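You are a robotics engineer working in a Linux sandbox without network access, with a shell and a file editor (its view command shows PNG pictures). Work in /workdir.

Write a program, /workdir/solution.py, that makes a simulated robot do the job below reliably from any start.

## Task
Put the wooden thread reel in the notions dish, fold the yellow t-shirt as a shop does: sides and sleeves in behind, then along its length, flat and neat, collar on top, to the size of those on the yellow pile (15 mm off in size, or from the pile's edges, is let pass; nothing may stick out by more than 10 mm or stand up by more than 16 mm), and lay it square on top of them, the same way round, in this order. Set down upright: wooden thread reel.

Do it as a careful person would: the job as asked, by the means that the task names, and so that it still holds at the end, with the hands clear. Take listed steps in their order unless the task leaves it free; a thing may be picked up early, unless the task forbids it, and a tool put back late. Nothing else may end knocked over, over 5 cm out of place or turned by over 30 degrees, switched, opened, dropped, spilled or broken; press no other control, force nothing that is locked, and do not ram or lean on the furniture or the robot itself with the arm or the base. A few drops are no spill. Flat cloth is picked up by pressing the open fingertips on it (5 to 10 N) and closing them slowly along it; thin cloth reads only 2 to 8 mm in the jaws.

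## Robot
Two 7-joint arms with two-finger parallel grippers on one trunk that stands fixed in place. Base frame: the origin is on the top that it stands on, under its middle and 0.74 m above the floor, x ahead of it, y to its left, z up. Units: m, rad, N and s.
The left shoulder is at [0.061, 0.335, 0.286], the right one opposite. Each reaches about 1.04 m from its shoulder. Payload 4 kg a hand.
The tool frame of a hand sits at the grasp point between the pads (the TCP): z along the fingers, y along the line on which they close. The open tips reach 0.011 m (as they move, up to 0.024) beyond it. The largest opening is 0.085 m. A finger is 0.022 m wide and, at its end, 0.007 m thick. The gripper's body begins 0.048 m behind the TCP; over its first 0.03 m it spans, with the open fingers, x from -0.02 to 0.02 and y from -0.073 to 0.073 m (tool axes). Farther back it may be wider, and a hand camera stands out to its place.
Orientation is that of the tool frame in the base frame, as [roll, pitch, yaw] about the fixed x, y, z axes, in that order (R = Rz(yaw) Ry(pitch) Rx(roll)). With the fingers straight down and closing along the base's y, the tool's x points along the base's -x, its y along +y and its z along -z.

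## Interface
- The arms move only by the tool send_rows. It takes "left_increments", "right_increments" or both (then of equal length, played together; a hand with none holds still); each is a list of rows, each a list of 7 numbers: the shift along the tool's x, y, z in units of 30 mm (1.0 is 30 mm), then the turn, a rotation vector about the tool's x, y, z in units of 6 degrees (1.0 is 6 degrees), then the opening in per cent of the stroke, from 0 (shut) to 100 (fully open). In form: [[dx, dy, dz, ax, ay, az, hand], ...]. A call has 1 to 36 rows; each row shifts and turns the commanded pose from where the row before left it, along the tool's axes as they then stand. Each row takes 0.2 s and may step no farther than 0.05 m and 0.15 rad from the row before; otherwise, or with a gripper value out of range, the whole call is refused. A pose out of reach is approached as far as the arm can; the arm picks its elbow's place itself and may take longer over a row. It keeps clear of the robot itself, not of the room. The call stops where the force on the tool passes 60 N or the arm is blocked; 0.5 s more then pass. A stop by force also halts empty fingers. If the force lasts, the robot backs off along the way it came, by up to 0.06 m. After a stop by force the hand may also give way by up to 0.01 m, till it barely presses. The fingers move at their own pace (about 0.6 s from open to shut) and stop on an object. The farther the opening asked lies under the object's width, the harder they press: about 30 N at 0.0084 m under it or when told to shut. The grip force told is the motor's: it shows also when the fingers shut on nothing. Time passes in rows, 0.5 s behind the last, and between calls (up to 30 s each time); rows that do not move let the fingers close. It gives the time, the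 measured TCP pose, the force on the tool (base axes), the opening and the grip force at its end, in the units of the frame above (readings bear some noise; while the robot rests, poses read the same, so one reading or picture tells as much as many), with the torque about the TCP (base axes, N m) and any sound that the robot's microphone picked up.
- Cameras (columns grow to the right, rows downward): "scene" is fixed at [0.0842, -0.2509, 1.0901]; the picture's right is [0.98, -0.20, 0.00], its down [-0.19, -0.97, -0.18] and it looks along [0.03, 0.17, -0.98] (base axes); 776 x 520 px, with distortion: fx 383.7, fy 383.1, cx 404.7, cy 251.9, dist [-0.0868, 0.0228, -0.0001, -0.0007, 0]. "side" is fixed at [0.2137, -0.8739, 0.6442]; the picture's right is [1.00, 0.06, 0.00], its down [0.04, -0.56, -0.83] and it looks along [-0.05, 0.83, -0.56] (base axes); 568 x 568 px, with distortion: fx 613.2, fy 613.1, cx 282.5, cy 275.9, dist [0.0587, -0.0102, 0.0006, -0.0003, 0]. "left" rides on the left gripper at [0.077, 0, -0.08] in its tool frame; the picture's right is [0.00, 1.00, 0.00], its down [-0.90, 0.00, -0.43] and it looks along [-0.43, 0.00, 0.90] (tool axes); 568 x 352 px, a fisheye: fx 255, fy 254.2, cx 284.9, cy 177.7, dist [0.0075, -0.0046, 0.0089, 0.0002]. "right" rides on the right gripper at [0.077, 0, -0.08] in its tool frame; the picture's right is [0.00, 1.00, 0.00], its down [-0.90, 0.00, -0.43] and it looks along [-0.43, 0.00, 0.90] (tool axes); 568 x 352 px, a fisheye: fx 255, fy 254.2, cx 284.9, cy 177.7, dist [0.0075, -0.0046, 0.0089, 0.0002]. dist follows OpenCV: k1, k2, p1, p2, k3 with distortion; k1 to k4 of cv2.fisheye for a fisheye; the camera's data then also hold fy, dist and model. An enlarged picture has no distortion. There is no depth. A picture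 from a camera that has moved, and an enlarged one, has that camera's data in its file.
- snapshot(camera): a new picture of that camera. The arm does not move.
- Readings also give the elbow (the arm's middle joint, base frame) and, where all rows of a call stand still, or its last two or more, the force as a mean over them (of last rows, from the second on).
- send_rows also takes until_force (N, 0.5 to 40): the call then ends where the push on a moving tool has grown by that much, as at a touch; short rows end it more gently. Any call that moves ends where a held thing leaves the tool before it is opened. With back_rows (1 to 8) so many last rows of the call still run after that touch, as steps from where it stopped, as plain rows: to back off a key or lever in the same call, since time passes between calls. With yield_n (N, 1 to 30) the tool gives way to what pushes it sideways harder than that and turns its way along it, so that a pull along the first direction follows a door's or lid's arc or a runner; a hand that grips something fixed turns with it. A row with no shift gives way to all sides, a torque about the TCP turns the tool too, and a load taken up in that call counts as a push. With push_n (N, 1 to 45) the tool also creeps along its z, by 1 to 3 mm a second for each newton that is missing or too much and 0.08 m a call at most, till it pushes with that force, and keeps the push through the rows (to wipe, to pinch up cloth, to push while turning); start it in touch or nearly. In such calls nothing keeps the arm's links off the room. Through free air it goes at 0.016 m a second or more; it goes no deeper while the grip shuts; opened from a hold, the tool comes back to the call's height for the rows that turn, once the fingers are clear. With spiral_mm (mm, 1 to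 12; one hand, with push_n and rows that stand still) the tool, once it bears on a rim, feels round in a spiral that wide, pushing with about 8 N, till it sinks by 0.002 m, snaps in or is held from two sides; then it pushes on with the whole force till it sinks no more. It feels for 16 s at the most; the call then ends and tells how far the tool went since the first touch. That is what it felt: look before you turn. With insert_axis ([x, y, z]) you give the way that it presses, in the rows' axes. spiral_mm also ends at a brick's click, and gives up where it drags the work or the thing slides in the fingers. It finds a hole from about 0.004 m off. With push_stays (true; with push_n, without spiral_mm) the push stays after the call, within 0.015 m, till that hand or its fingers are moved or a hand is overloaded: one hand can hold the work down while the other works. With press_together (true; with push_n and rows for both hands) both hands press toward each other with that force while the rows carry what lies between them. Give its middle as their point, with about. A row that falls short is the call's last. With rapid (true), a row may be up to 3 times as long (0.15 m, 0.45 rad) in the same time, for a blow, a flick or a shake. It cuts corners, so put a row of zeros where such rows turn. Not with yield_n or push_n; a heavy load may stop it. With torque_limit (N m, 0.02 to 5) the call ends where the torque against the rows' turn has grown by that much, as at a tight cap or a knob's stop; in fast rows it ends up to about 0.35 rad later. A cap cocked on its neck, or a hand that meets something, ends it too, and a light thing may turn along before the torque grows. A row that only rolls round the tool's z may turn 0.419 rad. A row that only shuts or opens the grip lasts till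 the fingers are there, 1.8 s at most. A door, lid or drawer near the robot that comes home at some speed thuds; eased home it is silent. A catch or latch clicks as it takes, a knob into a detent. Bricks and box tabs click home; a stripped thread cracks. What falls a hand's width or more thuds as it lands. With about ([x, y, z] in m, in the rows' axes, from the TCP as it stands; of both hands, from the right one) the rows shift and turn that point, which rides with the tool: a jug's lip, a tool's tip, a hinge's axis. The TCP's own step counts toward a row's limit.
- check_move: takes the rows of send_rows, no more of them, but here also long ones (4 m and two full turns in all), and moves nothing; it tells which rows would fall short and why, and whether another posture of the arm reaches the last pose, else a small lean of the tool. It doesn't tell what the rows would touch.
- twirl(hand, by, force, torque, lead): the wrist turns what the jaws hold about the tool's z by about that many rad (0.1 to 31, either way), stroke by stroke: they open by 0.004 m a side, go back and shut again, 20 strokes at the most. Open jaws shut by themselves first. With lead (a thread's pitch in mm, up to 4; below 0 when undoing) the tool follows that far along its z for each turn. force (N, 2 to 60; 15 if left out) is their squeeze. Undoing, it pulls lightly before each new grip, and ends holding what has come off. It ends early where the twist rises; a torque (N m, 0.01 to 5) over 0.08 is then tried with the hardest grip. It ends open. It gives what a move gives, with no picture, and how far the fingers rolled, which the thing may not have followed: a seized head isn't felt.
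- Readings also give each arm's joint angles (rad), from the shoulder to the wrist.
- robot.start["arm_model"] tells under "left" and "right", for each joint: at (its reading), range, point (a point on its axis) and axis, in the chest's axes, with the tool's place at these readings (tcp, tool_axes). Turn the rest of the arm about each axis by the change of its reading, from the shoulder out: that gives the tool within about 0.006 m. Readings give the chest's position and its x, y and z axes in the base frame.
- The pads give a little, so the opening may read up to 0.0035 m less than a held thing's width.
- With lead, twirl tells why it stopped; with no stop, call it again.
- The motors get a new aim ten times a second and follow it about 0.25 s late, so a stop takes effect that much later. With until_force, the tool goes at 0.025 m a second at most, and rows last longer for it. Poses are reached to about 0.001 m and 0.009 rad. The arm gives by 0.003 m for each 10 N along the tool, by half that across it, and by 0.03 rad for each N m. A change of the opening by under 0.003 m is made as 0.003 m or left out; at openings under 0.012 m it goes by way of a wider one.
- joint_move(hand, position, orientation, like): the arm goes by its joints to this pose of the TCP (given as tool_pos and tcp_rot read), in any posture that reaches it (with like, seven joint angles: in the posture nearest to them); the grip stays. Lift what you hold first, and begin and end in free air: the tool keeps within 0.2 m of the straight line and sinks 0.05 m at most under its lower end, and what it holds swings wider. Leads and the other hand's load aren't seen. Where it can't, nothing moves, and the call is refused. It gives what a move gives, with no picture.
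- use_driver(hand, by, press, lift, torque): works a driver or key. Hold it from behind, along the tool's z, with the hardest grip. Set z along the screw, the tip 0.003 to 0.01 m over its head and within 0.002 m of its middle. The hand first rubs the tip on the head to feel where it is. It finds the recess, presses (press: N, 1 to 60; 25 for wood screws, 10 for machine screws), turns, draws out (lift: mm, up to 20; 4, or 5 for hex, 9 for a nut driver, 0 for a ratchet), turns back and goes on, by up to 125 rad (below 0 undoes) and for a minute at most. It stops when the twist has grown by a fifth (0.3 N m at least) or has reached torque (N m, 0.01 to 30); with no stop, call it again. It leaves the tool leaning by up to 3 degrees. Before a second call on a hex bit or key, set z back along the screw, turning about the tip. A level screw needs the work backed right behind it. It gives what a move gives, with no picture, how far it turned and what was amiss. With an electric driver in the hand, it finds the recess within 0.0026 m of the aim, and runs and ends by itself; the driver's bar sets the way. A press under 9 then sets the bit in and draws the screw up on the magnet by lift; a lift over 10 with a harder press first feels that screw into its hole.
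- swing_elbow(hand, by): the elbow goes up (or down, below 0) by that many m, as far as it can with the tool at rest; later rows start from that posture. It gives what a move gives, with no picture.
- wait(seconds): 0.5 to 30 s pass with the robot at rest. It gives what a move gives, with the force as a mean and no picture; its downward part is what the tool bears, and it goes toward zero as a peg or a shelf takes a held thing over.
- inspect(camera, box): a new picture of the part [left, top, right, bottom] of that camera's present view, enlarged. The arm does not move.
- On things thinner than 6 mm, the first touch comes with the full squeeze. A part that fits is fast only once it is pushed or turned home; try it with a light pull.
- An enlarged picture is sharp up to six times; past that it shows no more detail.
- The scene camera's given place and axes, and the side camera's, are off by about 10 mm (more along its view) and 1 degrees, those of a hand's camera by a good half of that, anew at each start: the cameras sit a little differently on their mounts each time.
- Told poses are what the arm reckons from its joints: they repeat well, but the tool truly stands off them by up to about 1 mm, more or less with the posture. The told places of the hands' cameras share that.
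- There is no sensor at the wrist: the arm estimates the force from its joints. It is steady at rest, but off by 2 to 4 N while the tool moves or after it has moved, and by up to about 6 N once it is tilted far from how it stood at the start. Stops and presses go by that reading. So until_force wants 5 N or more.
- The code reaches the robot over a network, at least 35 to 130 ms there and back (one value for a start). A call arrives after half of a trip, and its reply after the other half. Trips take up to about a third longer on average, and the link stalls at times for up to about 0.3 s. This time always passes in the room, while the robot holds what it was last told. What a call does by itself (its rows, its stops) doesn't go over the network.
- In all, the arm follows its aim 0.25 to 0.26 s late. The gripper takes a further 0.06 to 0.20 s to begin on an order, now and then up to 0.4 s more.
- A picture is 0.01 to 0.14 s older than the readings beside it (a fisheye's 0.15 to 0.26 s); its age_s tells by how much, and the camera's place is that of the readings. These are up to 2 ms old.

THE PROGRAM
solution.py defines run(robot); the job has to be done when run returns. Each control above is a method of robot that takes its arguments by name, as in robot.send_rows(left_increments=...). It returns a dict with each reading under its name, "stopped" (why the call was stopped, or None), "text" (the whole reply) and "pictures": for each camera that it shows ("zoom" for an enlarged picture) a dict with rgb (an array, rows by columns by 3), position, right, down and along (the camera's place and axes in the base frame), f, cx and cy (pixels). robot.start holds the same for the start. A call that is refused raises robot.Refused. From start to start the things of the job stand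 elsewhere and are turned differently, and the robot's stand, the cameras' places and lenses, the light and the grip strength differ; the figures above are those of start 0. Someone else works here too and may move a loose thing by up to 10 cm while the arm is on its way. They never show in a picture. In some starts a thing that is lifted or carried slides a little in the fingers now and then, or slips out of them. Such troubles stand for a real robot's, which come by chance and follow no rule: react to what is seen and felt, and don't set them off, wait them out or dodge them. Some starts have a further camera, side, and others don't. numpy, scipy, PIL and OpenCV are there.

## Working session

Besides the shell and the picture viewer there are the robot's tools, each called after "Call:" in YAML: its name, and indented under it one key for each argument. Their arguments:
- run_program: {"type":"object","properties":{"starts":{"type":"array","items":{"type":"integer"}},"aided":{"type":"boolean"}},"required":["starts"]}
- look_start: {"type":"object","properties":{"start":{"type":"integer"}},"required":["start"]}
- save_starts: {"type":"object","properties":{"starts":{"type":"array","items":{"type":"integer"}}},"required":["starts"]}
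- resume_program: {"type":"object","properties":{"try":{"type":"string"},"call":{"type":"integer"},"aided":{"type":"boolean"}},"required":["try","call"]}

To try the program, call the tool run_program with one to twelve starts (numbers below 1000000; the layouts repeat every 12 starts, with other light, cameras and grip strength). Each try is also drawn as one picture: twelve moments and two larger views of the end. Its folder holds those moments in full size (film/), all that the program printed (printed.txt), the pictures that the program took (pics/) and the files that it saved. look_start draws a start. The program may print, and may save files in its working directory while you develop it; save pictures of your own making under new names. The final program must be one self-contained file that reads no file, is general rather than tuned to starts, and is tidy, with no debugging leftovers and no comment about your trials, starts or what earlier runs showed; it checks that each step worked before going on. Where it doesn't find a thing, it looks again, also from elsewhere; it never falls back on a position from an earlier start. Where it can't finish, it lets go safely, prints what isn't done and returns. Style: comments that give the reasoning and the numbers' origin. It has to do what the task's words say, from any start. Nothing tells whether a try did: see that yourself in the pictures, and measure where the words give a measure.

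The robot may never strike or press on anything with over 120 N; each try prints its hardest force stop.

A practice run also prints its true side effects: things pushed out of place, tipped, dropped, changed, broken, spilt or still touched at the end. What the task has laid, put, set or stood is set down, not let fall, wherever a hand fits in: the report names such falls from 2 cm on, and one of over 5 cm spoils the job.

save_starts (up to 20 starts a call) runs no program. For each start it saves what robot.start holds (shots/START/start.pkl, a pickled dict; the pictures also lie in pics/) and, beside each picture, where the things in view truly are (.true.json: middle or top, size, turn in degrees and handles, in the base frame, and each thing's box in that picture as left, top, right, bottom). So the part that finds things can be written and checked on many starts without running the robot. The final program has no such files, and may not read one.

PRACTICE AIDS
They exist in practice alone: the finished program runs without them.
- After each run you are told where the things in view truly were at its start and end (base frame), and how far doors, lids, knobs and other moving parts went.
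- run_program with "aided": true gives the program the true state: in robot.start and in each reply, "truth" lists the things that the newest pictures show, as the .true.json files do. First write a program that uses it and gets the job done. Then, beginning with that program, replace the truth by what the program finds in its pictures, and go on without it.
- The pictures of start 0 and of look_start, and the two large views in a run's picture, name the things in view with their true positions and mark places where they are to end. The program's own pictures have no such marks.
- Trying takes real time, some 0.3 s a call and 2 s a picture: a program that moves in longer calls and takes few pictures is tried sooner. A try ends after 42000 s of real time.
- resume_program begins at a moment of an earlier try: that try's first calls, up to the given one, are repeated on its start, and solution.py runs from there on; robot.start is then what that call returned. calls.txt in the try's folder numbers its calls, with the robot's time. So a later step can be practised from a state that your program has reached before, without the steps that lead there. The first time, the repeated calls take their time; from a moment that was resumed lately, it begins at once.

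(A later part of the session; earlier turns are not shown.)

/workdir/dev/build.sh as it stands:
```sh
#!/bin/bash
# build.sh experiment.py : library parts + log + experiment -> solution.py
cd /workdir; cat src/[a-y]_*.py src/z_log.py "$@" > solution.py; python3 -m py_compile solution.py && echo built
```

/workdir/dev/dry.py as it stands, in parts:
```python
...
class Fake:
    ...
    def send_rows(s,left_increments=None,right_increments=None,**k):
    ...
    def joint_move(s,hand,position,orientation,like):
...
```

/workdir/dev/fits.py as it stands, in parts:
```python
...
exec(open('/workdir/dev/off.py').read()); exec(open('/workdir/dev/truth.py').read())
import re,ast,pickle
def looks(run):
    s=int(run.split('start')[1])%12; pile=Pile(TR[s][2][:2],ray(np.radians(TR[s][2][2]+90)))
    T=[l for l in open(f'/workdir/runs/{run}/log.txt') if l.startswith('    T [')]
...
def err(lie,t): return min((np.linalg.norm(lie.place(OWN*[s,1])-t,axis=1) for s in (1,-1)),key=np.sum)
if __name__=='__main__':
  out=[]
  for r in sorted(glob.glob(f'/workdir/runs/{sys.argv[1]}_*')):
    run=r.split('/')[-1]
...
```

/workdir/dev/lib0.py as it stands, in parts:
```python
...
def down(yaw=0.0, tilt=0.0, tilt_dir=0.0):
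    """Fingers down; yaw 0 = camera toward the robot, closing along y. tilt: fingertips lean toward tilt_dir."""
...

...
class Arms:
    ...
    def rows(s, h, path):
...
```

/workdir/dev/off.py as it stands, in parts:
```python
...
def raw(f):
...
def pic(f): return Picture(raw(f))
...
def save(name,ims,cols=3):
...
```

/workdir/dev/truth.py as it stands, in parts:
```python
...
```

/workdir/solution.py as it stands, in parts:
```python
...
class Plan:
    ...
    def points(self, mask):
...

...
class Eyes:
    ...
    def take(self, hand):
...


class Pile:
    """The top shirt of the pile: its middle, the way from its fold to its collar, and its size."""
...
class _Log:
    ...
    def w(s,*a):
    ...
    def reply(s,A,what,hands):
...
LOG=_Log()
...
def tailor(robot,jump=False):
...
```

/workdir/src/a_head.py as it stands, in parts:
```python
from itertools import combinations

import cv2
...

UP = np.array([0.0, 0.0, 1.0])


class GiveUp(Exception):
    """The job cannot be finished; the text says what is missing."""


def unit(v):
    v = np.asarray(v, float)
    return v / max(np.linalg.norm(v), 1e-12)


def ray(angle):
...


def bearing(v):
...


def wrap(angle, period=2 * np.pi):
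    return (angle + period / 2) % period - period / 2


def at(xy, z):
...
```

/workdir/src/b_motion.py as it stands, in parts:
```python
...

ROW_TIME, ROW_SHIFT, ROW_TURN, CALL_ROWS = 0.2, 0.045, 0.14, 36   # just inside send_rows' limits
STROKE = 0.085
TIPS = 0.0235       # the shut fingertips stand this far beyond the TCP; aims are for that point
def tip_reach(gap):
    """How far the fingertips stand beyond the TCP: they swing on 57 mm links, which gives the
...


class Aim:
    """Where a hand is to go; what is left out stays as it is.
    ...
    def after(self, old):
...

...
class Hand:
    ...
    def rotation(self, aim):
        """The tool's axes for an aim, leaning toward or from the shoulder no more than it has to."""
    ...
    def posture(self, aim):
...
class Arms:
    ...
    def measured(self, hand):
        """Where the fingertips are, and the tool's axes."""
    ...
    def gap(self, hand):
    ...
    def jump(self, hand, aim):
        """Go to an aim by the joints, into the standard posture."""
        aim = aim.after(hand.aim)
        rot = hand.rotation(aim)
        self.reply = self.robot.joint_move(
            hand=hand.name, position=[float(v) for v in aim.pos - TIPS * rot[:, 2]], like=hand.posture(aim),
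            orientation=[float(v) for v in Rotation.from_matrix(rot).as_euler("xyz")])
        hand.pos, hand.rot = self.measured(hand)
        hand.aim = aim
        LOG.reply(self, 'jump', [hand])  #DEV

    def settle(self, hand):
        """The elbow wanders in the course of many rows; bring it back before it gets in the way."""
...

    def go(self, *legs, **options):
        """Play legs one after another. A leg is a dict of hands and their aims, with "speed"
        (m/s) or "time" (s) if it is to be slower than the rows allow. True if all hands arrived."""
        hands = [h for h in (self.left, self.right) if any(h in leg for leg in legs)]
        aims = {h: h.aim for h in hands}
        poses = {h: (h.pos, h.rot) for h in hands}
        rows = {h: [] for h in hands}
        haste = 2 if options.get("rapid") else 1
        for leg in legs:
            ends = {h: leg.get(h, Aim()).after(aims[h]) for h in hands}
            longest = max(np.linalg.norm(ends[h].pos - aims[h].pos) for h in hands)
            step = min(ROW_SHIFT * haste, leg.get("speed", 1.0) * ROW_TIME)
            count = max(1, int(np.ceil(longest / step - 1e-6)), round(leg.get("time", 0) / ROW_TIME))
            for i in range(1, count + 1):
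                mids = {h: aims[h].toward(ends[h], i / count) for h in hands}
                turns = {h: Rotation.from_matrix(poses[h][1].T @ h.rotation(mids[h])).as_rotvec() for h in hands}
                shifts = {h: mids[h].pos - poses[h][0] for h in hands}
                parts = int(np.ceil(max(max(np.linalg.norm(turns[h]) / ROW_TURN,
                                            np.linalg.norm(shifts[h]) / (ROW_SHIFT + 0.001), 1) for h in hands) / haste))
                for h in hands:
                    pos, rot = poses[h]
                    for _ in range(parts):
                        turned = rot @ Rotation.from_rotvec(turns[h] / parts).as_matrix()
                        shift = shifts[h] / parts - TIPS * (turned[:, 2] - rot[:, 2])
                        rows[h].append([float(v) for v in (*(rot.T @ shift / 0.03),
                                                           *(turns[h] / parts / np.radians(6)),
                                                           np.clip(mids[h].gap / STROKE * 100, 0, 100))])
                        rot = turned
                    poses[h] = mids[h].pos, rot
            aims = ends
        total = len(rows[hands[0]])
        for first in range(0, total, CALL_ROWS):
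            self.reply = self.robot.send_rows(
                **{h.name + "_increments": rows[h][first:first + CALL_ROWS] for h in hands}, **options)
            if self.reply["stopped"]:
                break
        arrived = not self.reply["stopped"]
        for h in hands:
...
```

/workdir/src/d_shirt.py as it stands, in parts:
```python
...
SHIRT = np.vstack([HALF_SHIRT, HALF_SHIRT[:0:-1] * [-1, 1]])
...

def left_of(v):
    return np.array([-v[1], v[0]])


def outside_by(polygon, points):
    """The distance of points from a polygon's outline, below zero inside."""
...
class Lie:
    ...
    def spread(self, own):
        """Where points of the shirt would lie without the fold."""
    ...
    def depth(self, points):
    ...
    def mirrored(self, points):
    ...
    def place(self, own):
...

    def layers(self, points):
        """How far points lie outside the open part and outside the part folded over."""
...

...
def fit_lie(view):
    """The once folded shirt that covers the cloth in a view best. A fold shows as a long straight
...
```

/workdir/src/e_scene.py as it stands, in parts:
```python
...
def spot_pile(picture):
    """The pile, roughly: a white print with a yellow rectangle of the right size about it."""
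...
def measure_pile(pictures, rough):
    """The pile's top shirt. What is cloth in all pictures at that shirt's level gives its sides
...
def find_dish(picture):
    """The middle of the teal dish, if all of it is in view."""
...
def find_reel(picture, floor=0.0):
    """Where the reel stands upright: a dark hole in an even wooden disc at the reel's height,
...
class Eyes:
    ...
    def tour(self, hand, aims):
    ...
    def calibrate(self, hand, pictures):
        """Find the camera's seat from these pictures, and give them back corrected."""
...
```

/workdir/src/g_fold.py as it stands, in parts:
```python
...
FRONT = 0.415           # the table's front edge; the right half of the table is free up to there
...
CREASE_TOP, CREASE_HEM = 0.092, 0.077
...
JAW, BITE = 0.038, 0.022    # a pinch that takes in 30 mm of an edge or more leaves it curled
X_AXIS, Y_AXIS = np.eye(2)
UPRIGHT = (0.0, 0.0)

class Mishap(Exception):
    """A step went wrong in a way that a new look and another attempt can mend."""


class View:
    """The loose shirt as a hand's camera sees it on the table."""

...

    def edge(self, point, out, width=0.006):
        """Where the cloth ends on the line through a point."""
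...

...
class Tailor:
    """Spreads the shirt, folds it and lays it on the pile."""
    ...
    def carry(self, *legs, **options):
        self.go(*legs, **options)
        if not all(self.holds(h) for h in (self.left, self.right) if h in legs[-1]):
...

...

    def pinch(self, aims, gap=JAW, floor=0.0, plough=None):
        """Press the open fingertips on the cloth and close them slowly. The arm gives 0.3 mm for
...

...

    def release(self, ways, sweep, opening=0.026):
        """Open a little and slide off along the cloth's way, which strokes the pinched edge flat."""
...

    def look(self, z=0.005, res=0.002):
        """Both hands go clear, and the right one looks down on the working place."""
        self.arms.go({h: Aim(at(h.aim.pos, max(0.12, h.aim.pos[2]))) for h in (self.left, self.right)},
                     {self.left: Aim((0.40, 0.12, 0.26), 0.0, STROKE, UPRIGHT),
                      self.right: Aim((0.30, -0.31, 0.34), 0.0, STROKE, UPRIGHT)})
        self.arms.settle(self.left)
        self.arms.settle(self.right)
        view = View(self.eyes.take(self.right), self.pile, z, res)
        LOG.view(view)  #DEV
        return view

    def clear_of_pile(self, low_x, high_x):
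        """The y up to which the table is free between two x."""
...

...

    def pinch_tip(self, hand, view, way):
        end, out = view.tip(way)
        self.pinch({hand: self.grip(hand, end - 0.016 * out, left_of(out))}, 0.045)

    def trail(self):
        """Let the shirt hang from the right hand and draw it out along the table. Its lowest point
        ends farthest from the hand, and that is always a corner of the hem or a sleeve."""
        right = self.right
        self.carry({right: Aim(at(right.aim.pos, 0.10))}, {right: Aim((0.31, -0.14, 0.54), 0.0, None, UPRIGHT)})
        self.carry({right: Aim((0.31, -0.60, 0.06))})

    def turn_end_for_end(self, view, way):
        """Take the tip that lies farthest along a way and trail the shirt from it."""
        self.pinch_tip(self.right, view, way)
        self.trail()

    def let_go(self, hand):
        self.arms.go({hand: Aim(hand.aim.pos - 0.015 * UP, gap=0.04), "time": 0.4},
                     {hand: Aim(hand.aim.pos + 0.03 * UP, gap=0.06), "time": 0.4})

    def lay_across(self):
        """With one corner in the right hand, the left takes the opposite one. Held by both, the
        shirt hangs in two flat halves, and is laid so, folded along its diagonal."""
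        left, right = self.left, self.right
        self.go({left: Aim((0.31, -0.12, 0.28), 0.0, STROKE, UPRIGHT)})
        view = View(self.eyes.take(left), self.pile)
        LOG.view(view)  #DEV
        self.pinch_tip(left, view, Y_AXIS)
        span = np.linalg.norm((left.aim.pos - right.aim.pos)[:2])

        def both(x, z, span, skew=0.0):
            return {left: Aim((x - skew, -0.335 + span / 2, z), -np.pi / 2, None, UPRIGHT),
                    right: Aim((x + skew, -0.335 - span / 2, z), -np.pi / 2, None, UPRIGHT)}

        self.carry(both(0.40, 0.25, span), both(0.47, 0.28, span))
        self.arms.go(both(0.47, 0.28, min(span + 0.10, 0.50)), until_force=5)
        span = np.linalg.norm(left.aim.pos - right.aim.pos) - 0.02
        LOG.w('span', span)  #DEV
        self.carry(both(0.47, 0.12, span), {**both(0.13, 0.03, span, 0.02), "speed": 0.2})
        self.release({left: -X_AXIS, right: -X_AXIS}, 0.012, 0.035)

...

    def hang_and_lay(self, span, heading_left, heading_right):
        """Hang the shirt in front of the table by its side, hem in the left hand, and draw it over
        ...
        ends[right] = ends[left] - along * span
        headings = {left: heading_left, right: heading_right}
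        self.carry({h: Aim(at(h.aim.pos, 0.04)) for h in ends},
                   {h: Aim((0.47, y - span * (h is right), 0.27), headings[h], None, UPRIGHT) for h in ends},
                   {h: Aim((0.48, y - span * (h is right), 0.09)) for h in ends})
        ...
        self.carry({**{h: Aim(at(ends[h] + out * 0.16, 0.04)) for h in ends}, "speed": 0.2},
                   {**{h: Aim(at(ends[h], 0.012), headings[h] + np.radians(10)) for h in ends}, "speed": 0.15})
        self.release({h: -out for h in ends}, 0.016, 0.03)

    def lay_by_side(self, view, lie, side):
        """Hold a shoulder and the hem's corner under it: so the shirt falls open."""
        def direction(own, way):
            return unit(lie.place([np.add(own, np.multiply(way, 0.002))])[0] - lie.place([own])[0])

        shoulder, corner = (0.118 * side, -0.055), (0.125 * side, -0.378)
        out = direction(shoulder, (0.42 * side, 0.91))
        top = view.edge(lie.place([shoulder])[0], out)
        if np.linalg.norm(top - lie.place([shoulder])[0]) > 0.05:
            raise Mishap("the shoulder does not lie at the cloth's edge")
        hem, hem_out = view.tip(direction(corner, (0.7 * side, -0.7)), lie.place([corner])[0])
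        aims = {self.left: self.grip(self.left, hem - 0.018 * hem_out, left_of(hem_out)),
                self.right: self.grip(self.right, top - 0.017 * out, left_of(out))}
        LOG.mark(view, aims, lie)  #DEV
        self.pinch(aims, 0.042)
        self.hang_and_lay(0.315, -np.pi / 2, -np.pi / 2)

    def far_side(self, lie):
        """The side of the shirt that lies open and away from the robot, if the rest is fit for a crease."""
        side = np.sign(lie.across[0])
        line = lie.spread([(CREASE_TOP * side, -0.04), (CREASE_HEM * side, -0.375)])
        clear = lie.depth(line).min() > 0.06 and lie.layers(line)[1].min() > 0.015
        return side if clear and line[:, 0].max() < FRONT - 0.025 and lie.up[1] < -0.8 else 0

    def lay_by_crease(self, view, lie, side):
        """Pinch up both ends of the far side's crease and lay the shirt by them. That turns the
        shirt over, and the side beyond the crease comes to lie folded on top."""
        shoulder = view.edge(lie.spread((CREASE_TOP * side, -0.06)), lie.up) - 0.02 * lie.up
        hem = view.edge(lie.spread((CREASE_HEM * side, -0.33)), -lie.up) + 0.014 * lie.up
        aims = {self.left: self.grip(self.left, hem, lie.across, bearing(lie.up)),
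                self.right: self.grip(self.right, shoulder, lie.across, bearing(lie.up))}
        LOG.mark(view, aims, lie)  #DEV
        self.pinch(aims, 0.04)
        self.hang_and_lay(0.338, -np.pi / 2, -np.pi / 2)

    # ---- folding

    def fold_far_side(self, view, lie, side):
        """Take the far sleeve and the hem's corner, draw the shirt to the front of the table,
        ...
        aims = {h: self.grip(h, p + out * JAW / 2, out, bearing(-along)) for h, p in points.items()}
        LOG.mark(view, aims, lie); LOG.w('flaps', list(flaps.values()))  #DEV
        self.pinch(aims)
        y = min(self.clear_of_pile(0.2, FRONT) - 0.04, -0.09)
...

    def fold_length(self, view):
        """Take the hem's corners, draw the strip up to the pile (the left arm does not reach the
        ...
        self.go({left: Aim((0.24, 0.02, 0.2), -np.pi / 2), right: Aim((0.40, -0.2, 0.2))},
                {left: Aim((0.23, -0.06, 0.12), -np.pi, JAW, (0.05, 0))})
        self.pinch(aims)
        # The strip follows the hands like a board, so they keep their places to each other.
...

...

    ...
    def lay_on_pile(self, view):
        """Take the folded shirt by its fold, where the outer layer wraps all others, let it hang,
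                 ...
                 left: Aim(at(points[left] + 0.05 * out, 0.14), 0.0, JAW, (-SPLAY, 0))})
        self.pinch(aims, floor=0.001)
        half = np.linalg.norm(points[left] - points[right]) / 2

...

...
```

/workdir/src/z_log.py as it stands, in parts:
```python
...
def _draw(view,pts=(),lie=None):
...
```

```bash
cd /workdir; cp -r src /workdir/dev/src_ctx2; python3 - <<'E'
import re
s=open('src/a_head.py').read()
s=s.replace("from itertools import combinations\n","import re\nfrom itertools import combinations\n")
s=s.replace('''def unit(v):''','''class Mishap(Exception):
    """A step went wrong in a way that a new look and another attempt can mend."""


def unit(v):''')
s=s.replace("UP = np.array([0.0, 0.0, 1.0])\n","UP = np.array([0.0, 0.0, 1.0])\nX_AXIS, Y_AXIS = np.eye(2)\nUPRIGHT = (0.0, 0.0)\n")
s=s.replace('''def wrap(angle''','''def left_of(v):
    return np.array([-v[1], v[0]])


def wrap(angle''')
open('src/a_head.py','w').write(s)
s=open('src/d_shirt.py').read()
s=s.replace('''def left_of(v):
    return np.array([-v[1], v[0]])


''','')
open('src/d_shirt.py','w').write(s)

s=open('src/b_motion.py').read()
s=s.replace('''        """Go to an aim by the joints, into the standard posture."""
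        aim = aim.after(hand.aim)
        rot = hand.rotation(aim)
        self.reply = self.robot.joint_move(
            hand=hand.name, position=[float(v) for v in aim.pos - TIPS * rot[:, 2]], like=hand.posture(aim),
            orientation=[float(v) for v in Rotation.from_matrix(rot).as_euler("xyz")])
        hand.pos, hand.rot = self.measured(hand)
        hand.aim = aim
        LOG.reply(self, 'jump', [hand])  #DEV
''','''        """Go to an aim by the joints, into the standard posture. True if the arm went."""
        aim = aim.after(hand.aim)
        rot = hand.rotation(aim)
        try:
            self.reply = self.robot.joint_move(
                hand=hand.name, position=[float(v) for v in aim.pos - TIPS * rot[:, 2]], like=hand.posture(aim),
                orientation=[float(v) for v in Rotation.from_matrix(rot).as_euler("xyz")])
        except self.robot.Refused:
            LOG.w('REFUSED jump')  #DEV
            return False
        hand.pos, hand.rot = self.measured(hand)
        hand.aim = Aim(hand.pos, aim.heading, None, aim.lean).after(hand.aim)
        LOG.reply(self, 'jump', [hand])  #DEV
        return True
''')
s=s.replace('''    def go(self, *legs, **options):
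        """Play legs one after another. A leg is a dict of hands and their aims, with "speed"
        (m/s) or "time" (s) if it is to be slower than the rows allow. True if all hands arrived."""''','''    def in_reach(self, call):
        """Rows that the arms cannot follow may throw them into another posture, so ask first."""
        text = self.robot.check_move(**call)["text"]
        if 'short' in text: LOG.w('CHECK', text[:400])  #DEV
        return all(float(m) < 0.012 and float(rad) < 0.15 for m, rad in re.findall(r"short by ([\\d.]+) m and ([\\d.]+) rad", text))

    def go(self, *legs, checked=False, **options):
        """Play legs one after another. A leg is a dict of hands and their aims, with "speed"
        (m/s) or "time" (s) if it is to be slower than the rows allow. True if all hands arrived."""''')
s=s.replace('''        for first in range(0, total, CALL_ROWS):
            self.reply = self.robot.send_rows(
                **{h.name + "_increments": rows[h][first:first + CALL_ROWS] for h in hands}, **options)
''','''        calls = [{h.name + "_increments": rows[h][i:i + CALL_ROWS] for h in hands} for i in range(0, total, CALL_ROWS)]
        if checked and not self.in_reach(calls[0]):
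            return False
        for call in calls:
            self.reply = self.robot.send_rows(**call, **options)
''')
s=s.replace('''        haste = 2 if options.get("rapid") else 1
''','').replace("ROW_SHIFT * haste","ROW_SHIFT").replace(", 1) for h in hands) / haste))",", 1) for h in hands)))")
s+='''
    def must(self, *legs, **options):
        if not self.go(*legs, **options):
            raise Mishap(self.reply["stopped"] or "a hand does not get to its place")
'''
open('src/b_motion.py','w').write(s)
E
cat > src/f_reel.py <<'E'


# --------------------------------------------------------------------------------------------
# The reel
# --------------------------------------------------------------------------------------------

class ReelStower:
    """Sets the reel upright in the dish, with the left hand."""
    GRIP = 0.028        # the fingertips' height on the reel: over the dish's rim once it stands inside
    LIFT = 0.042        # over the rim, with room for a reel that slides in the fingers
    VANTAGES = [((0.30, 0.20, 0.30), 0.0), ((0.36, 0.30, 0.26), 0.0), ((0.27, 0.12, 0.28), -0.9), ((0.30, 0.00, 0.30), 0.3)]

    def __init__(self, arms, eyes):
        self.arms, self.eyes, self.hand = arms, eyes, arms.left

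    def search(self, first=0):
        """Where dish and reel are, and whether the reel stands in the dish."""
        dish = reel = None
        for pos, heading in self.VANTAGES[first:] + self.VANTAGES[:first]:
            self.arms.go({self.hand: Aim(pos, heading, STROKE, UPRIGHT)})
            picture = self.eyes.take(self.hand)
            dish = next((d for d in (find_dish(picture), dish) if d is not None), None)
            inside = find_reel(picture, DISH_FLOOR)
            if dish is not None and inside is not None and np.linalg.norm(inside - dish) < DISH_WIDTH / 2 - 0.012:
                return dish, inside, True
            reel = next((r for r in (find_reel(picture), reel) if r is not None), None)
            if dish is not None and reel is not None:
                return dish, reel, False
        raise GiveUp("the dish was not found" if dish is None else "the reel was not found standing")

    def hold(self, point, z, slant):
        """The jaws close level, across the line to the shoulder, so a slant leaves the reel upright."""
        heading = bearing(point - self.hand.shoulder[:2])
        return Aim(at(point, z), heading, None, -slant * ray(heading))

    def slant(self, *points):
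        """Near its own foot the arm has to slant the hand; the slant may not change while it carries."""
        def strain(slant):
            aims = [self.hold(p, self.GRIP + z, slant) for p in points for z in (0, self.LIFT)]
            return max(self.hand.strain(aim.pos, aim.lean[None])[0] for aim in aims)
        return min(np.radians(np.arange(15, 46, 1.0)), key=lambda slant: strain(slant) * 1e3 + slant) + 0.01

    def take_up(self, reel, dish):
        """Close in on the reel until it is found where the hand expects it, for it may get moved."""
        arms, hand = self.arms, self.hand
        for _ in range(3):
            slant = self.slant(reel, dish)
            grip = self.hold(reel, self.GRIP, slant)
            along = hand.rotation(grip)[:, 2]
            arms.must({hand: Aim(grip.pos - 0.10 * along, grip.heading, STROKE, grip.lean)})
            seen, expected = find_reel(self.eyes.take(hand)), reel
            if seen is None:
                break
            reel = seen
            if np.linalg.norm(seen - expected) < 0.012:
                grip = self.hold(reel, self.GRIP, slant)
                arms.must({hand: Aim(grip.pos - 0.05 * along, grip.heading, 0.064, grip.lean)})
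                arms.must({hand: grip}, until_force=10)
                # 6 mm under the reel's width presses with about 20 N.
                arms.must({hand: Aim(gap=0.042)}, {hand: Aim(gap=2 * REEL_RADIUS - 0.006)}, {hand: Aim(), "time": 0.4})
                self.check_held()
                return slant
        raise Mishap("the reel is no longer where it was seen")

    def check_held(self):
        if abs(self.arms.gap(self.hand) - 2 * REEL_RADIUS) > 0.004:
            raise Mishap("the reel is not in the fingers")

    def set_down(self, dish, slant):
        arms, hand = self.arms, self.hand
        high = self.GRIP + self.LIFT
        arms.must({hand: Aim(at(hand.aim.pos, high)), "speed": 0.1})
        for _ in range(4):
            arms.must({hand: self.hold(dish, high, slant), "speed": 0.12})
            self.check_held()
            seen = find_dish(self.eyes.take(hand))
            if seen is None:        # from higher up and farther out, more of the table is in view
                arms.must({hand: self.hold(dish + 0.04 * X_AXIS, 0.22, slant), "speed": 0.12})
                seen = find_dish(self.eyes.take(hand))
                dish = dish if seen is None else seen
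            elif np.linalg.norm(seen - dish) > 0.01:
                dish = seen
            else:
                break
        else:
            raise Mishap("the dish is no longer where it was seen")
        # The reel may have slid in the fingers, so the touch on the dish's floor ends the way down.
        arms.go({hand: self.hold(seen, self.GRIP + DISH_FLOOR - 0.002, slant)}, until_force=5)
        self.let_go()

    def let_go(self):
        hand = self.hand
        self.arms.go({hand: Aim(gap=max(self.arms.gap(hand) + 0.012, 0.048)), "time": 0.6},
                     {hand: Aim(hand.aim.pos - 0.09 * hand.rot[:, 2]), "speed": 0.1})

    def run(self):
        arms, hand = self.arms, self.hand
        for attempt in range(6):
            dish, reel, stowed = self.search(attempt // 2)
            LOG.w('reel', dish, reel, stowed)  #DEV
            if stowed:
                return
            try:
                self.set_down(dish, self.take_up(reel, dish))
            except Mishap as mishap:
                LOG.step(f'MISHAP {mishap}')  #DEV
                if abs(arms.gap(hand) - 2 * REEL_RADIUS) < 0.004:     # still held: put it back on the table
                    arms.go({hand: self.hold(reel, self.GRIP + self.LIFT, np.linalg.norm(hand.aim.lean)), "speed": 0.12})
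                    arms.go({hand: Aim(at(reel, self.GRIP - 0.002))}, until_force=5)
                self.let_go()
        raise GiveUp("the reel could not be set in the dish")
E
python3 - <<'E'
s=open('/workdir/src/g_fold.py').read()
def cut(a,b,new):
    global s
    i=s.index(a); j=s.index(b,i) if b else len(s); s=s[:i]+new+s[j:]
cut('X_AXIS, Y_AXIS = np.eye(2)','class View:','''FIRM = 0.0018           # jaws that read less hold one flat layer, which slides out under a pull


''')
s=s.replace('''    def edge(self, point, out, width=0.006):''','''    def miss(self, points):
        """How far these points lie from the cloth's outline, at the most."""
        return np.linalg.norm(self.outline - np.reshape(points, (-1, 1, 2)), axis=-1).min(1).max()

    def edge(self, point, out, width=0.006):''')
s=s.replace('''    def go(self, *legs, **options):
        if not self.arms.go(*legs, **options):
            raise Mishap(self.arms.reply["stopped"] or "a hand did not get to its place")

''','').replace("self.go(","self.arms.must(")
cut('    def pinch(self, aims','    def release(','''    def pinch(self, aims, inward, gap=JAW, floor=0.0, firm=FIRM):
        """Press the open fingertips on the cloth and close them slowly. The arm gives 0.3 mm for
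        each newton, so an order 1.5 mm under the surface presses with 5 to 10 N. A hand that gets
        no firm hold tries again a little farther inward."""
        def low(aim, above, opening, aside=0.0):
            along, across = (abs(aim.lean @ ray(aim.heading + turn)) for turn in (0, np.pi / 2))
            corner = 0.011 * np.sin(along) + (opening / 2 + 0.007) * np.sin(across)    # fingers are 22 x 7 mm
            return at(aim.pos[:2] + aside * ray(aim.heading),
                      floor + above + (tip_reach(opening) - TIPS) * np.cos(np.linalg.norm(aim.lean)) + corner)

        approach = [{h: Aim(low(a, 0.075, gap), a.heading, gap, a.lean) for h, a in aims.items()}]
        for _ in range(3):
            self.arms.must(*approach, {h: Aim(low(a, 0.025, gap)) for h, a in aims.items()},
                           {**{h: Aim(low(a, -0.0015, gap)) for h, a in aims.items()}, "speed": 0.05}, checked=True)
            # The rows sway by a millimetre, since a row that only shuts the grip lasts up to 1.8 s.
            self.arms.must(*[{h: Aim(low(a, -0.0015, gap * f, aside), gap=gap * f) for h, a in aims.items()}
                             for f, aside in ((0.8, 0.0013), (0.6, 0), (0.4, -0.0013), (0.2, 0), (0, 0.0013), (0, 0))])
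            aims = {h: Aim(a.pos + at(inward[h] * 0.005, 0)).after(a) for h, a in aims.items() if self.arms.gap(h) < firm}
            if not aims:
                return
            LOG.w('REPINCH', [self.arms.gap(h) for h in aims])  #DEV
            approach = [{**{h: Aim(h.aim.pos + 0.003 * UP, gap=gap) for h in aims}, "time": 0.6}]
        raise Mishap("the fingers get no firm hold of the cloth")

''')
s=s.replace("aims = {h: Aim(a.pos + at(inward[h] * 0.005, 0)).after(a) for","aims = {h: Aim(a.pos + at(inward[h] * 0.005, 0), a.heading, None, a.lean) for")
cut('    def look(self','    def clear_of_pile','''    def look(self, z=0.005, res=0.002):
        """Both hands go clear, and the right one looks down on the working place."""
        self.arms.go({h: Aim(at(h.aim.pos, max(0.12, h.aim.pos[2]))) for h in (self.left, self.right)},
                     {self.left: LEFT_WAITS, self.right: RIGHT_LOOKS})
        self.arms.settle(self.left)
        self.arms.settle(self.right)
        view = View(self.eyes.take(self.right), self.pile, z, res)
        LOG.view(view)  #DEV
        return view

''')
s=s.replace('''FIRM = 0.0018 ''','''LEFT_WAITS = Aim((0.42, 0.20, 0.26), 0.0, STROKE, UPRIGHT)
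RIGHT_LOOKS = Aim((0.30, -0.31, 0.34), 0.0, STROKE, UPRIGHT)
FIRM = 0.0018 ''')
cut('    def pinch_tip(','    def hang_and_lay','''    def pinch_tip(self, hand, view, way):
        end, out = view.tip(way)
        aims = {hand: self.grip(hand, end - 0.016 * out, left_of(out))}
        LOG.mark(view, aims)  #DEV
        self.pinch(aims, {hand: -out}, 0.045)

    def pinch_sleeve(self, view, lie):
        """Take a sleeve with the right hand, if one shows: the hem's opposite corner then hangs lowest."""
        for own, way in (((0.185, -0.078), (0.53, 0.85)), ((0.228, -0.105), (1.0, 0.1))):
            for side in sorted((1, -1), key=lambda s: view.miss(lie.place([np.multiply(own, (s, 1))]))):
                point, out = lie.pointer(np.multiply(own, (side, 1)), np.multiply(way, (side, 1)))
                if view.miss(point) < 0.018 and 0.12 < point[0] < FRONT:
                    point = view.outline[np.linalg.norm(view.outline - point, axis=1).argmin()]
                    aims = {self.right: self.grip(self.right, point - 0.017 * out, left_of(out))}
                    LOG.mark(view, aims, lie)  #DEV
                    self.pinch(aims, {self.right: -out}, 0.045)
                    return True
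        return False

    def trail(self):
        """Let the shirt hang from the right hand and draw it out along the table, faster than the
        hand sinks. Its lowest point ends farthest from the hand: a corner of the hem or a sleeve."""
        right = self.right
        self.carry({right: Aim(at(right.aim.pos, max(right.aim.pos[2], 0.12)))},
                   {right: Aim((0.31, -0.16, 0.42), 0.0, None, UPRIGHT)}, {right: Aim((0.31, -0.05, 0.52))},
                   {right: Aim(), "time": 0.4})
        self.carry({right: Aim((0.31, -0.22, 0.42))}, {right: Aim((0.31, -0.64, 0.06))})

    def let_go(self, hand):
        self.arms.go({hand: Aim(hand.aim.pos - 0.03 * UP, gap=0.04), "time": 0.4},
                     {hand: Aim(hand.aim.pos + 0.03 * UP, gap=0.06), "time": 0.4})

    def lay_across(self):
        """With one corner in the right hand, the left takes the opposite one. Held by both, the
        shirt hangs in two flat halves, and is laid so, folded along its diagonal."""
        left, right = self.left, self.right
        self.arms.must({left: Aim((0.31, -0.14, 0.28), 0.0, STROKE, UPRIGHT)})
        view = View(self.eyes.take(left), self.pile)
        LOG.view(view)  #DEV
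        self.pinch_tip(left, view, Y_AXIS)
        span = np.linalg.norm((left.aim.pos - right.aim.pos)[:2])

        def both(x, z, span, skew=0.0):
            return {left: Aim((x + skew, -0.13, z), -np.pi / 2, None, UPRIGHT),
                    right: Aim((x - skew, -0.13 - span, z), -np.pi / 2, None, UPRIGHT)}

        self.carry(both(0.40, 0.25, span - 0.02), both(0.47, 0.28, span - 0.02))
        self.arms.go(both(0.47, 0.28, 0.50), until_force=5)
        span = np.linalg.norm(left.aim.pos - right.aim.pos) - 0.02
        LOG.w('span', span)  #DEV
        self.carry(both(0.47, 0.12, span), {**both(0.135, 0.03, span, 0.03), "speed": 0.2}, checked=True)
        self.release({left: -X_AXIS, right: -X_AXIS}, 0.012, 0.035)

    def side_in_hand(self, view, lie):
        """The side whose shoulder and hem corner lie free, the corner toward the left hand, or 0."""
        for side in (1, -1):
            own = np.array([(0.122 * side, -0.047), (0.132 * side, -0.385)])
            shoulder, corner = points = lie.place(own)
            beneath = np.where(lie.depth(lie.spread(own))[:, None] < 0, lie.own(points), lie.own(lie.mirrored(points)))
            free = (outside_by(SHIRT, beneath) > 0.01) | (np.linalg.norm(beneath - own, axis=1) < 0.06)
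            if (free.all() and view.miss(shoulder) < 0.022 and view.miss(corner) < 0.035
                    and points[:, 0].max() < FRONT - 0.005 and (corner - shoulder)[1] > 0.15):
                return side
        return 0

''')
cut('    def lay_by_side','    # ---- folding','''    def lay_by_side(self, view, lie, side):
        """Hold a shoulder and the hem's corner under it: so the shirt falls open."""
        shoulder, out = lie.pointer((0.118 * side, -0.055), (0.42 * side, 0.91))
        corner, corner_out = lie.pointer((0.125 * side, -0.378), (0.7 * side, -0.7))
        top = view.edge(shoulder, out)
        if np.linalg.norm(top - shoulder) > 0.05:
            raise Mishap("the shoulder does not lie at the cloth's edge")
        hem, hem_out = view.tip(corner_out, corner)
        aims = {self.left: self.grip(self.left, hem - 0.018 * hem_out, left_of(hem_out)),
                self.right: self.grip(self.right, top - 0.017 * out, left_of(out))}
        LOG.mark(view, aims, lie)  #DEV
        self.pinch(aims, {self.left: -hem_out, self.right: -out}, 0.042)
        self.hang_and_lay(0.315)

    def far_side(self, view, lie):
        """The side of the shirt that lies open and away from the robot, fit for a crease, or 0."""
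        side = np.sign(lie.across[0])
        line = lie.spread([(CREASE_TOP * side, -0.025), (CREASE_HEM * side, -0.39)])
        clear = lie.depth(line).min() > 0.06 and lie.layers(line)[1].min() > 0.015
        shown = view.miss(line) < 0.025 and view.miss(lie.spread((0.12 * side, -0.39))) < 0.03
        return side if clear and shown and line[:, 0].max() < FRONT - 0.02 and lie.up[1] < -0.8 else 0

    def lay_by_crease(self, view, lie, side):
        """Pinch up both ends of the far side's crease and lay the shirt by them. That turns the
        shirt over, and the side beyond the crease comes to lie folded on top."""
        shoulder = view.edge(lie.spread((CREASE_TOP * side, -0.06)), lie.up) - 0.02 * lie.up
        hem = view.edge(lie.spread((CREASE_HEM * side, -0.33)), -lie.up) + 0.014 * lie.up
        aims = {self.left: self.grip(self.left, hem, lie.across, bearing(lie.up)),
                self.right: self.grip(self.right, shoulder, lie.across, bearing(lie.up))}
        LOG.mark(view, aims, lie)  #DEV
        self.pinch(aims, {self.left: lie.up, self.right: -lie.up}, 0.04)
        self.hang_and_lay(0.338)

''')
s=s.replace("def hang_and_lay(self, span, heading_left, heading_right):","def hang_and_lay(self, span):").replace("        headings = {left: heading_left, right: heading_right}\n","").replace("headings[h] + np.radians(10)","np.radians(-80)").replace("headings[h]","-np.pi / 2")
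s=s.replace('''        LOG.mark(view, aims, lie); LOG.w('flaps', list(flaps.values()))  #DEV
        self.pinch(aims)''','''        LOG.mark(view, aims, lie); LOG.w('flaps', list(flaps.values()))  #DEV
        self.pinch(aims, {h: -out for h in aims})''')
s=s.replace('''{left: Aim((0.23, -0.06, 0.12), -np.pi, JAW, (0.05, 0))})
        self.pinch(aims)''','''{left: Aim((0.23, -0.06, 0.12), -np.pi, JAW, (0.05, 0))})
        self.pinch(aims, {h: -along for h in aims})''')
cut('        self.pinch(aims, floor=0.001)',None,'''        self.pinch(aims, {h: -along for h in aims}, floor=0.002, firm=0.0035)
        half = np.linalg.norm(points[left] - points[right]) / 2

        def both(middle, z, turn, tip, speed):
            e = ray(turn)
            return {left: Aim(at(middle + half * e, z), turn, None, tip * left_of(e) - 0.17 * e),
                    right: Aim(at(middle - half * e, z), turn, None, tip * left_of(e) + 0.3 * e), "speed": speed}

        start, first = (left.aim.pos + right.aim.pos)[:2] / 2, bearing(points[left] - points[right])
        last, near = bearing(pile.across), pile.place((0, pile.LENGTH / 2))
        knee = start + along * ((near - start) @ pile.across) / (along @ pile.across)
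        self.carry({h: Aim(at(h.aim.pos, 0.04)) for h in aims}, both(start, 0.10, first, 0.2, 0.18))
        # The flaps creep open while the shirt hangs free. So it is drawn through the turn with its
        # end on the table, lifted for a moment at the pile's collar end, and laid in an arc.
        turn = [both((1 - t) ** 2 * start + 2 * t * (1 - t) * knee + t * t * near, z, first + (last - first) * part, tip, 0.2)
                for t, z, part, tip in ((0.2, 0.125, 0.15, 0.3), (0.4, 0.14, 0.38, 0.4), (0.6, 0.155, 0.65, 0.5),
                                        (0.8, 0.175, 0.92, 0.6), (0.92, 0.2, 1, 0.65), (1.02, 0.236, 1, 0.65))]
        arc = [both(near - d * pile.up, pile.TOP + z, last, tip, 0.2)
               for d, z, tip in ((0.01, 0.17, 0.65), (0.045, 0.163, 0.65), (0.08, 0.152, 0.65), (0.115, 0.132, 0.65),
                                 (0.144, 0.103, 0.7), (0.165, 0.068, 0.75), (0.178, 0.04, 0.8), (0.18, 0.02, 0.8))]
        self.carry(*turn, *arc)
        self.arms.must({**{h: Aim(h.aim.pos - at(pile.up * 0.003, 0), gap=0.022) for h in aims}, "time": 0.6},
                       {**{h: Aim(h.aim.pos + at(-pile.up * 0.035, 0.012)) for h in aims}, "speed": 0.06},
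                       {h: Aim(h.aim.pos + at(-pile.up * 0.06, 0.08)) for h in aims})

    def pat(self, spots):
        """Press the laid shirt flat at these spots of the pile, with 5 to 15 N."""
        right, pile = self.right, self.pile
        legs = []
        for spot in pile.place(spots):
            legs += [{right: Aim(at(spot, pile.TOP + 0.045), bearing(-pile.up), 0.03, UPRIGHT)},
                     {right: Aim(at(spot, pile.TOP + 0.007)), "speed": 0.1}, {right: Aim(at(spot, pile.TOP + 0.005))},
                     {right: Aim(at(spot, pile.TOP + 0.045))}]
        self.arms.must({right: Aim(at(pile.place(spots[0]), 0.13), bearing(-pile.up), 0.03, UPRIGHT)}, *legs)

    # ---- the way from a heap to a strip

    def near_side_folded(self, lie, slack):
        crease = lie.depth(lie.spread([(0, -0.03), (0, -0.39)]))
        return lie.match > 0.9 and np.abs(crease - (CREASE_TOP + 0.002, CREASE_HEM + 0.004)).max() < slack

    def spread_anew(self, view, lie):
        """Lay the shirt by two opposite corners. If no sleeve is known, a first trail brings one
        corner to light, and a second from that corner the opposite one."""
        right = self.right
        if lie is None or not self.pinch_sleeve(view, lie):
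            middle, outer = view.cloth.mean(0), view.cloth[view.cloth[:, 0] > min(0.2, view.cloth[:, 0].max() - 0.03)]
            tip = outer[np.linalg.norm(outer - middle, axis=1).argmax()]
            heaped = np.linalg.norm(tip - middle) < 0.17
            self.pinch_tip(right, view, unit(tip - middle) if heaped else Y_AXIS)
            if heaped:
                self.trail()
                self.let_go(right)
                return
        self.trail()
        LOG.step('across')  #DEV
        self.lay_across()

    def make_strip(self):
        """Work on the shirt until both sides are folded in behind. Each round begins with a look,
        and takes the shortest way on from how the shirt lies."""
        holds = 0       # rounds in a row that held the shirt by a side; too many show a hidden fold
        for _ in range(ROUNDS):
            view = self.look()
            lie = fit_lie(view) if view.area > 0.048 else None
            LOG.w('lie', view.area, view.print_area, lie and (lie.match, lie.values.round(3)))  #DEV
            lie = lie if lie and lie.match > 0.74 else None
            sure = lie is not None and lie.match > 0.8 and holds < 6
            far, side = (self.far_side(view, lie), self.side_in_hand(view, lie)) if sure else (0, 0)
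            holds = holds + 1 if far or side else 0
            try:
                if far and self.near_side_folded(lie, 0.008 + 0.002 * holds) and view.print_area < 2e-4:
                    LOG.step('far')  #DEV
                    self.fold_far_side(view, lie, far)
                    return
                if far:
                    LOG.step('crease')  #DEV
                    self.lay_by_crease(view, lie, far)
                elif side:
                    LOG.step('side')  #DEV
                    self.lay_by_side(view, lie, side)
                else:
                    LOG.step('trail')  #DEV
                    self.spread_anew(view, lie)
            except Mishap as mishap:
                LOG.step(f'MISHAP {mishap}')  #DEV
                holds += 2
                self.put_down()
        raise GiveUp("the shirt could not be spread out")

    def put_down(self):
        """After a mishap, lay what is still held on the free part of the table, and open."""
        left, right = hands = self.left, self.right
        holding = [h for h in hands if self.holds(h)]
        keeper = holding[-1] if holding and max(h.aim.pos[2] for h in holding) > 0.03 else None
        others = [h for h in hands if h is not keeper]
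        self.arms.go({**{h: Aim(h.aim.pos + 0.003 * UP, gap=0.04) for h in others}, "time": 0.6},
                     {h: Aim(h.aim.pos + 0.08 * UP) for h in others})
        if keeper is right:
            self.arms.go({left: LEFT_WAITS})
            self.arms.go({right: Aim(at(right.aim.pos, 0.3))}, {right: Aim((0.30, -0.15, 0.5), 0.0, None, UPRIGHT)},
                         {right: Aim((0.31, -0.64, 0.06))})
        elif keeper is left:
            self.arms.go({right: Aim((0.30, -0.62, 0.3), 0.0, STROKE, UPRIGHT)})
            self.arms.go({left: Aim(at(left.aim.pos, 0.3))}, {left: Aim((0.29, -0.28, 0.42), -np.pi / 2, None, UPRIGHT)},
                         {left: Aim((0.29, -0.12, 0.07))})
        if keeper:
            self.let_go(keeper)
''')
s=s.replace("FIRM = 0.0018 ","ROUNDS = 14\nFIRM = 0.0018 ")
open('/workdir/src/g_fold.py','w').write(s)
s=open('/workdir/src/d_shirt.py').read()
s=s.replace('''    def layers(self, points):''','''    def pointer(self, own, way):
        """Where a point of the shirt lies, and where a way from it points."""
        point, ahead = self.place([own, np.add(own, np.multiply(way, 0.002))])
        return point, unit(ahead - point)

    def layers(self, points):''')
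open('/workdir/src/d_shirt.py','w').write(s)
E
cat > src/h_job.py <<'E'


# --------------------------------------------------------------------------------------------
# The job
# --------------------------------------------------------------------------------------------

class Job:
    def __init__(self, robot):
        self.arms = Arms(robot)
        self.eyes = Eyes(robot, self.arms)
        self.stower, self.tailor = ReelStower(self.arms, self.eyes), Tailor(self.arms, self.eyes, None)

    def get_ready(self):
        """Bring both arms into their working posture, and learn how their cameras sit."""
        arms, eyes, left, right = self.arms, self.eyes, self.arms.left, self.arms.right
        aims = {left: Aim((0.30, 0.20, 0.30), 0.0, STROKE, UPRIGHT), right: RIGHT_LOOKS}
        for _ in range(2):      # one arm may have to make way for the other
            aims = {hand: aim for hand, aim in aims.items() if not arms.jump(hand, aim)}
        if aims:
            arms.go(aims)
        table = np.array([0.22, 0.12, 0.0])
        eyes.calibrate(left, [eyes.take(left)] + eyes.tour(left, [eyes.aim(table, h) for h in (-1.75, -0.45, 0.95)]))

    def find_pile(self, calibrate=False):
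        """Measure the pile from three sides with the right hand's camera."""
        arms, eyes, right = self.arms, self.eyes, self.arms.right
        arms.go({arms.left: Aim((0.42, 0.38, 0.28), 0.0, STROKE, UPRIGHT)})
        pictures = eyes.tour(right, [Aim((0.31, -0.40, 0.22), -1.5, STROKE, UPRIGHT), RIGHT_LOOKS]) if calibrate else []
        rough = self.tailor.pile
        for vantage in ((0.27, 0.05, 0.3), (0.27, 0.15, 0.33), (0.25, -0.1, 0.33), (0.32, 0.1, 0.36)):
            rough = rough or spot_pile(eyes.tour(right, [Aim(vantage, 0.0, STROKE, UPRIGHT)])[0])
            if rough:
                sides = eyes.tour(right, [eyes.aim(at(rough.middle, Pile.TOP), h) for h in (-0.45, 0.8, 2.0)])
                if calibrate:
                    sides = eyes.calibrate(right, pictures + sides)[-3:]
                pile, rough = measure_pile(sides, rough), None
                if pile:
                    LOG.w('pile', pile.middle, np.degrees(bearing(pile.up)) - 90, eyes.seats.values())  #DEV
                    self.tailor.pile = pile
                    arms.go({right: Aim((0.32, -0.1, 0.3), 0.0, STROKE, UPRIGHT)})
                    return
        raise GiveUp("the pile was not found")
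E
cat > dev/e26.py <<'E'
def run(robot):
    J=Job(robot); T=J.tailor; A=J.arms
    def note(tag):
        t=LOG.t; pile=T.pile
        if t: LOG.w('N',tag,[(pile.own(np.array(p[:2]))*1000).round().astype(int).tolist() for p in t['own_corners']+[t['neck']]],t['top_z'],[(pile.own(np.array(p[:2]))*1000).round().astype(int).tolist() for p in t['corners']])
    def stereo(tag):
        pile=T.pile
        for uv in ((-0.06,0.04),(0.06,0.04),(0.06,-0.03),(-0.06,-0.03)):
            A.go({A.right:Aim(at(pile.place(uv),0.19),bearing(-pile.up),STROKE,UPRIGHT)}); J.eyes.take(A.right)
        note(tag)
    try:
        J.get_ready(); J.stower.run(); J.find_pile(True)
        T.make_strip()
        LOG.step('length'); T.fold_length(T.look(0.008,0.001))
        LOG.step('pile'); T.lay_on_pile(T.look(0.015,0.001))
        A.go({A.left:Aim((0.45,0.32,0.25),0.0,STROKE,UPRIGHT)})
        stereo('laid')
        T.pat([(u,v) for v in (0.05,0.01,-0.03,-0.065) for u in (-0.06,0.06)])
        stereo('pats')
        J.eyes.tour(A.right,[J.eyes.aim(at(T.pile.middle,Pile.TOP),h) for h in (-0.45,0.8,2.0)])
    except (GiveUp,Mishap) as e:
        LOG.step(f'END {e}'); T.put_down(); T.look(0.01)
    print(''.join(s[0] for s in LOG.steps))
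E
cat > dev/e27.py <<'E'
def run(robot):
    J=Job(robot); T=J.tailor; A=J.arms
    J.get_ready(); J.stower.run(); J.find_pile(True)
    T.spread_anew(T.look(),None); v=T.look(); T.pinch_tip(A.right,v,Y_AXIS); T.trail(); T.lay_across(); T.look()
E
dev/build.sh dev/e27.py; python3 -m pyflakes solution.py 2>/dev/null | head
```

```text
built
```

```bash
cd /workdir; cat > dev/dry2.py <<'E'
"""Calls each cloth step once against the fake robot with recorded pictures."""
exec(open('/workdir/dev/fits.py').read().split("if __name__")[0])
import tempfile,collections
sys.path.insert(0,'/workdir/dev'); from dry import Fake
Fake.check_move=lambda s,**k:{'text':'every row is in reach'}
os.chdir(tempfile.mkdtemp())
def job(f,pile):
    r=Fake(); r.pic=raw(f); J=Job(r); J.arms.jump(J.arms.left,LEFT_WAITS); J.arms.jump(J.arms.right,RIGHT_LOOKS); J.tailor.pile=pile; return J
import itertools
globals()['ROUNDS']=1
for r in sorted(glob.glob(f'/workdir/runs/{sys.argv[1]}_*')):
    run=r.split('/')[-1]; out=[]
    for f,pile,t,op in looks(run):
        p=pic(f)
        if 'right' not in f or np.linalg.norm(p.place-(0.377,-0.31,0.44))>0.02: continue
        J=job(f,pile); LOG.steps=[]
        try: J.tailor.make_strip()
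        except GiveUp: pass
        out.append(f.split('/')[-1][:3]+':'+','.join(s[:14] for s in LOG.steps if s!='across'))
    print(run,*out)
L=[x for x in looks('022_start11') if 'right' in x[0] and np.linalg.norm(pic(x[0]).place-(0.377,-0.31,0.44))<0.02]
for x,fn in ((L[-2],'fold_length'),(L[-1],'lay_on_pile')):
    J=job(x[0],x[1]); T=J.tailor
    try: getattr(T,fn)(T.look(0.01,0.001)); print(fn,'ok')
    except Mishap as e: print(fn,e)
T.pat([(0.06,0.05),(-0.06,0.05)]); T.put_down(); print(os.getcwd())
E
python3 dev/dry2.py 022
```

```text
022_start0 006:trail 015:trail
022_start1 006:trail 015:trail 037:side 057:trail 075:side 084:side 093:far 101:side 113:trail
022_start11 006:trail 015:trail 037:trail 047:crease 058:far 066:side 080:trail
022_start2 006:trail 015:trail 036:crease 046:crease 056:far 064:trail 077:trail
022_start4 006:trail 015:trail 040:trail 061:trail 080:side 089:crease 099:crease 109:far 116:trail 129:trail
022_start6 006:trail 015:trail 045:trail 065:trail 083:trail 101:trail 119:trail 136:trail 153:trail 169:trail 185:trail 201:trail 217:trail 234:side
022_start7 006:trail 015:trail 037:trail 057:trail 075:trail 083:trail 101:trail 118:trail 136:trail 152:trail 169:trail 176:trail 192:crease 199:far 206:crease 218:trail 230:trail
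022_start9 006:trail 015:trail 037:trail 057:trail 077:trail 095:trail 112:trail 129:trail 137:trail 145:side 154:trail 164:side 180:trail 197:trail 213:trail
fold_length the strip did not follow the hands
lay_on_pile ok
/tmp/tmp10thvc_v
```

```bash
cd /workdir; cat > /tmp/t.py <<'E'
exec(open('/workdir/dev/fits.py').read().split("if __name__")[0])
ims=[]
for run,n in (('022_start9','095'),('022_start7','152'),('022_start9','057'),('022_start1','037'),('022_start1','084'),('022_start9','129')):
    for f,pile,t,op in looks(run):
        if f.split('/')[-1][:3]!=n: continue
        view=View(pic(f),pile); lie=fit_lie(view); LOG.t={'own_corners':t[:4].tolist(),'neck':t[4].tolist()}
        ims.append(cv2.resize(_draw(view,[],lie)[25:250,120:460],None,fx=1.5,fy=1.5))
        for side in (1,-1):
            own = np.array([(0.122 * side, -0.047), (0.132 * side, -0.385)])
            shoulder, corner = points = lie.place(own)
            beneath = np.where(lie.depth(lie.spread(own))[:, None] < 0, lie.own(points), lie.own(lie.mirrored(points)))
            print(run,n,side,outside_by(SHIRT, beneath).round(3),np.linalg.norm(beneath - own, axis=1).round(3),round(view.miss(shoulder),3),round(view.miss(corner),3),points.round(2).tolist())
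save('a.png',ims,3)
E
python3 /tmp/t.py
```

```text
022_start9 095 1 [ 0.015 -0.02 ] [0.148 0.409] 0.01 0.014 [[0.2, -0.48], [0.28, -0.27]]
022_start9 095 -1 [0.009 0.051] [0.437 0.097] 0.003 0.001 [[0.3, -0.26], [0.09, -0.09]]
022_start7 152 1 [-0.011  0.049] [0.375 0.213] 0.004 0.013 [[0.27, -0.24], [0.19, -0.08]]
022_start7 152 -1 [0.005 0.033] [0.148 0.459] 0.004 0.009 [[0.17, -0.46], [0.32, -0.31]]
022_start9 057 1 [-0.     0.009] [0.133 0.436] 0.006 0.018 [[0.18, -0.49], [0.31, -0.29]]
022_start9 057 -1 [-0.006  0.071] [0.409 0.138] 0.001 0.036 [[0.3, -0.27], [0.14, -0.09]]
022_start1 037 1 [0.023 0.093] [0.158 0.422] 0.005 0.009 [[0.18, -0.54], [0.3, -0.22]]
022_start1 037 -1 [-0.01   0.021] [0.297 0.071] 0.015 0.002 [[0.24, -0.45], [0.12, -0.13]]
022_start1 084 1 [-0.049  0.004] [0.136 0.062] 0.016 0.021 [[0.19, -0.38], [0.08, -0.06]]
022_start1 084 -1 [0.087 0.187] [0.347 0.461] 0.01 0.007 [[0.3, -0.39], [0.29, -0.05]]
022_start9 129 1 [-0.002 -0.028] [0.119 0.307] 0.005 0.036 [[0.18, -0.51], [0.23, -0.23]]
022_start9 129 -1 [0.143 0.063] [0.507 0.113] 0.003 0.046 [[0.35, -0.33], [0.11, -0.09]]
```

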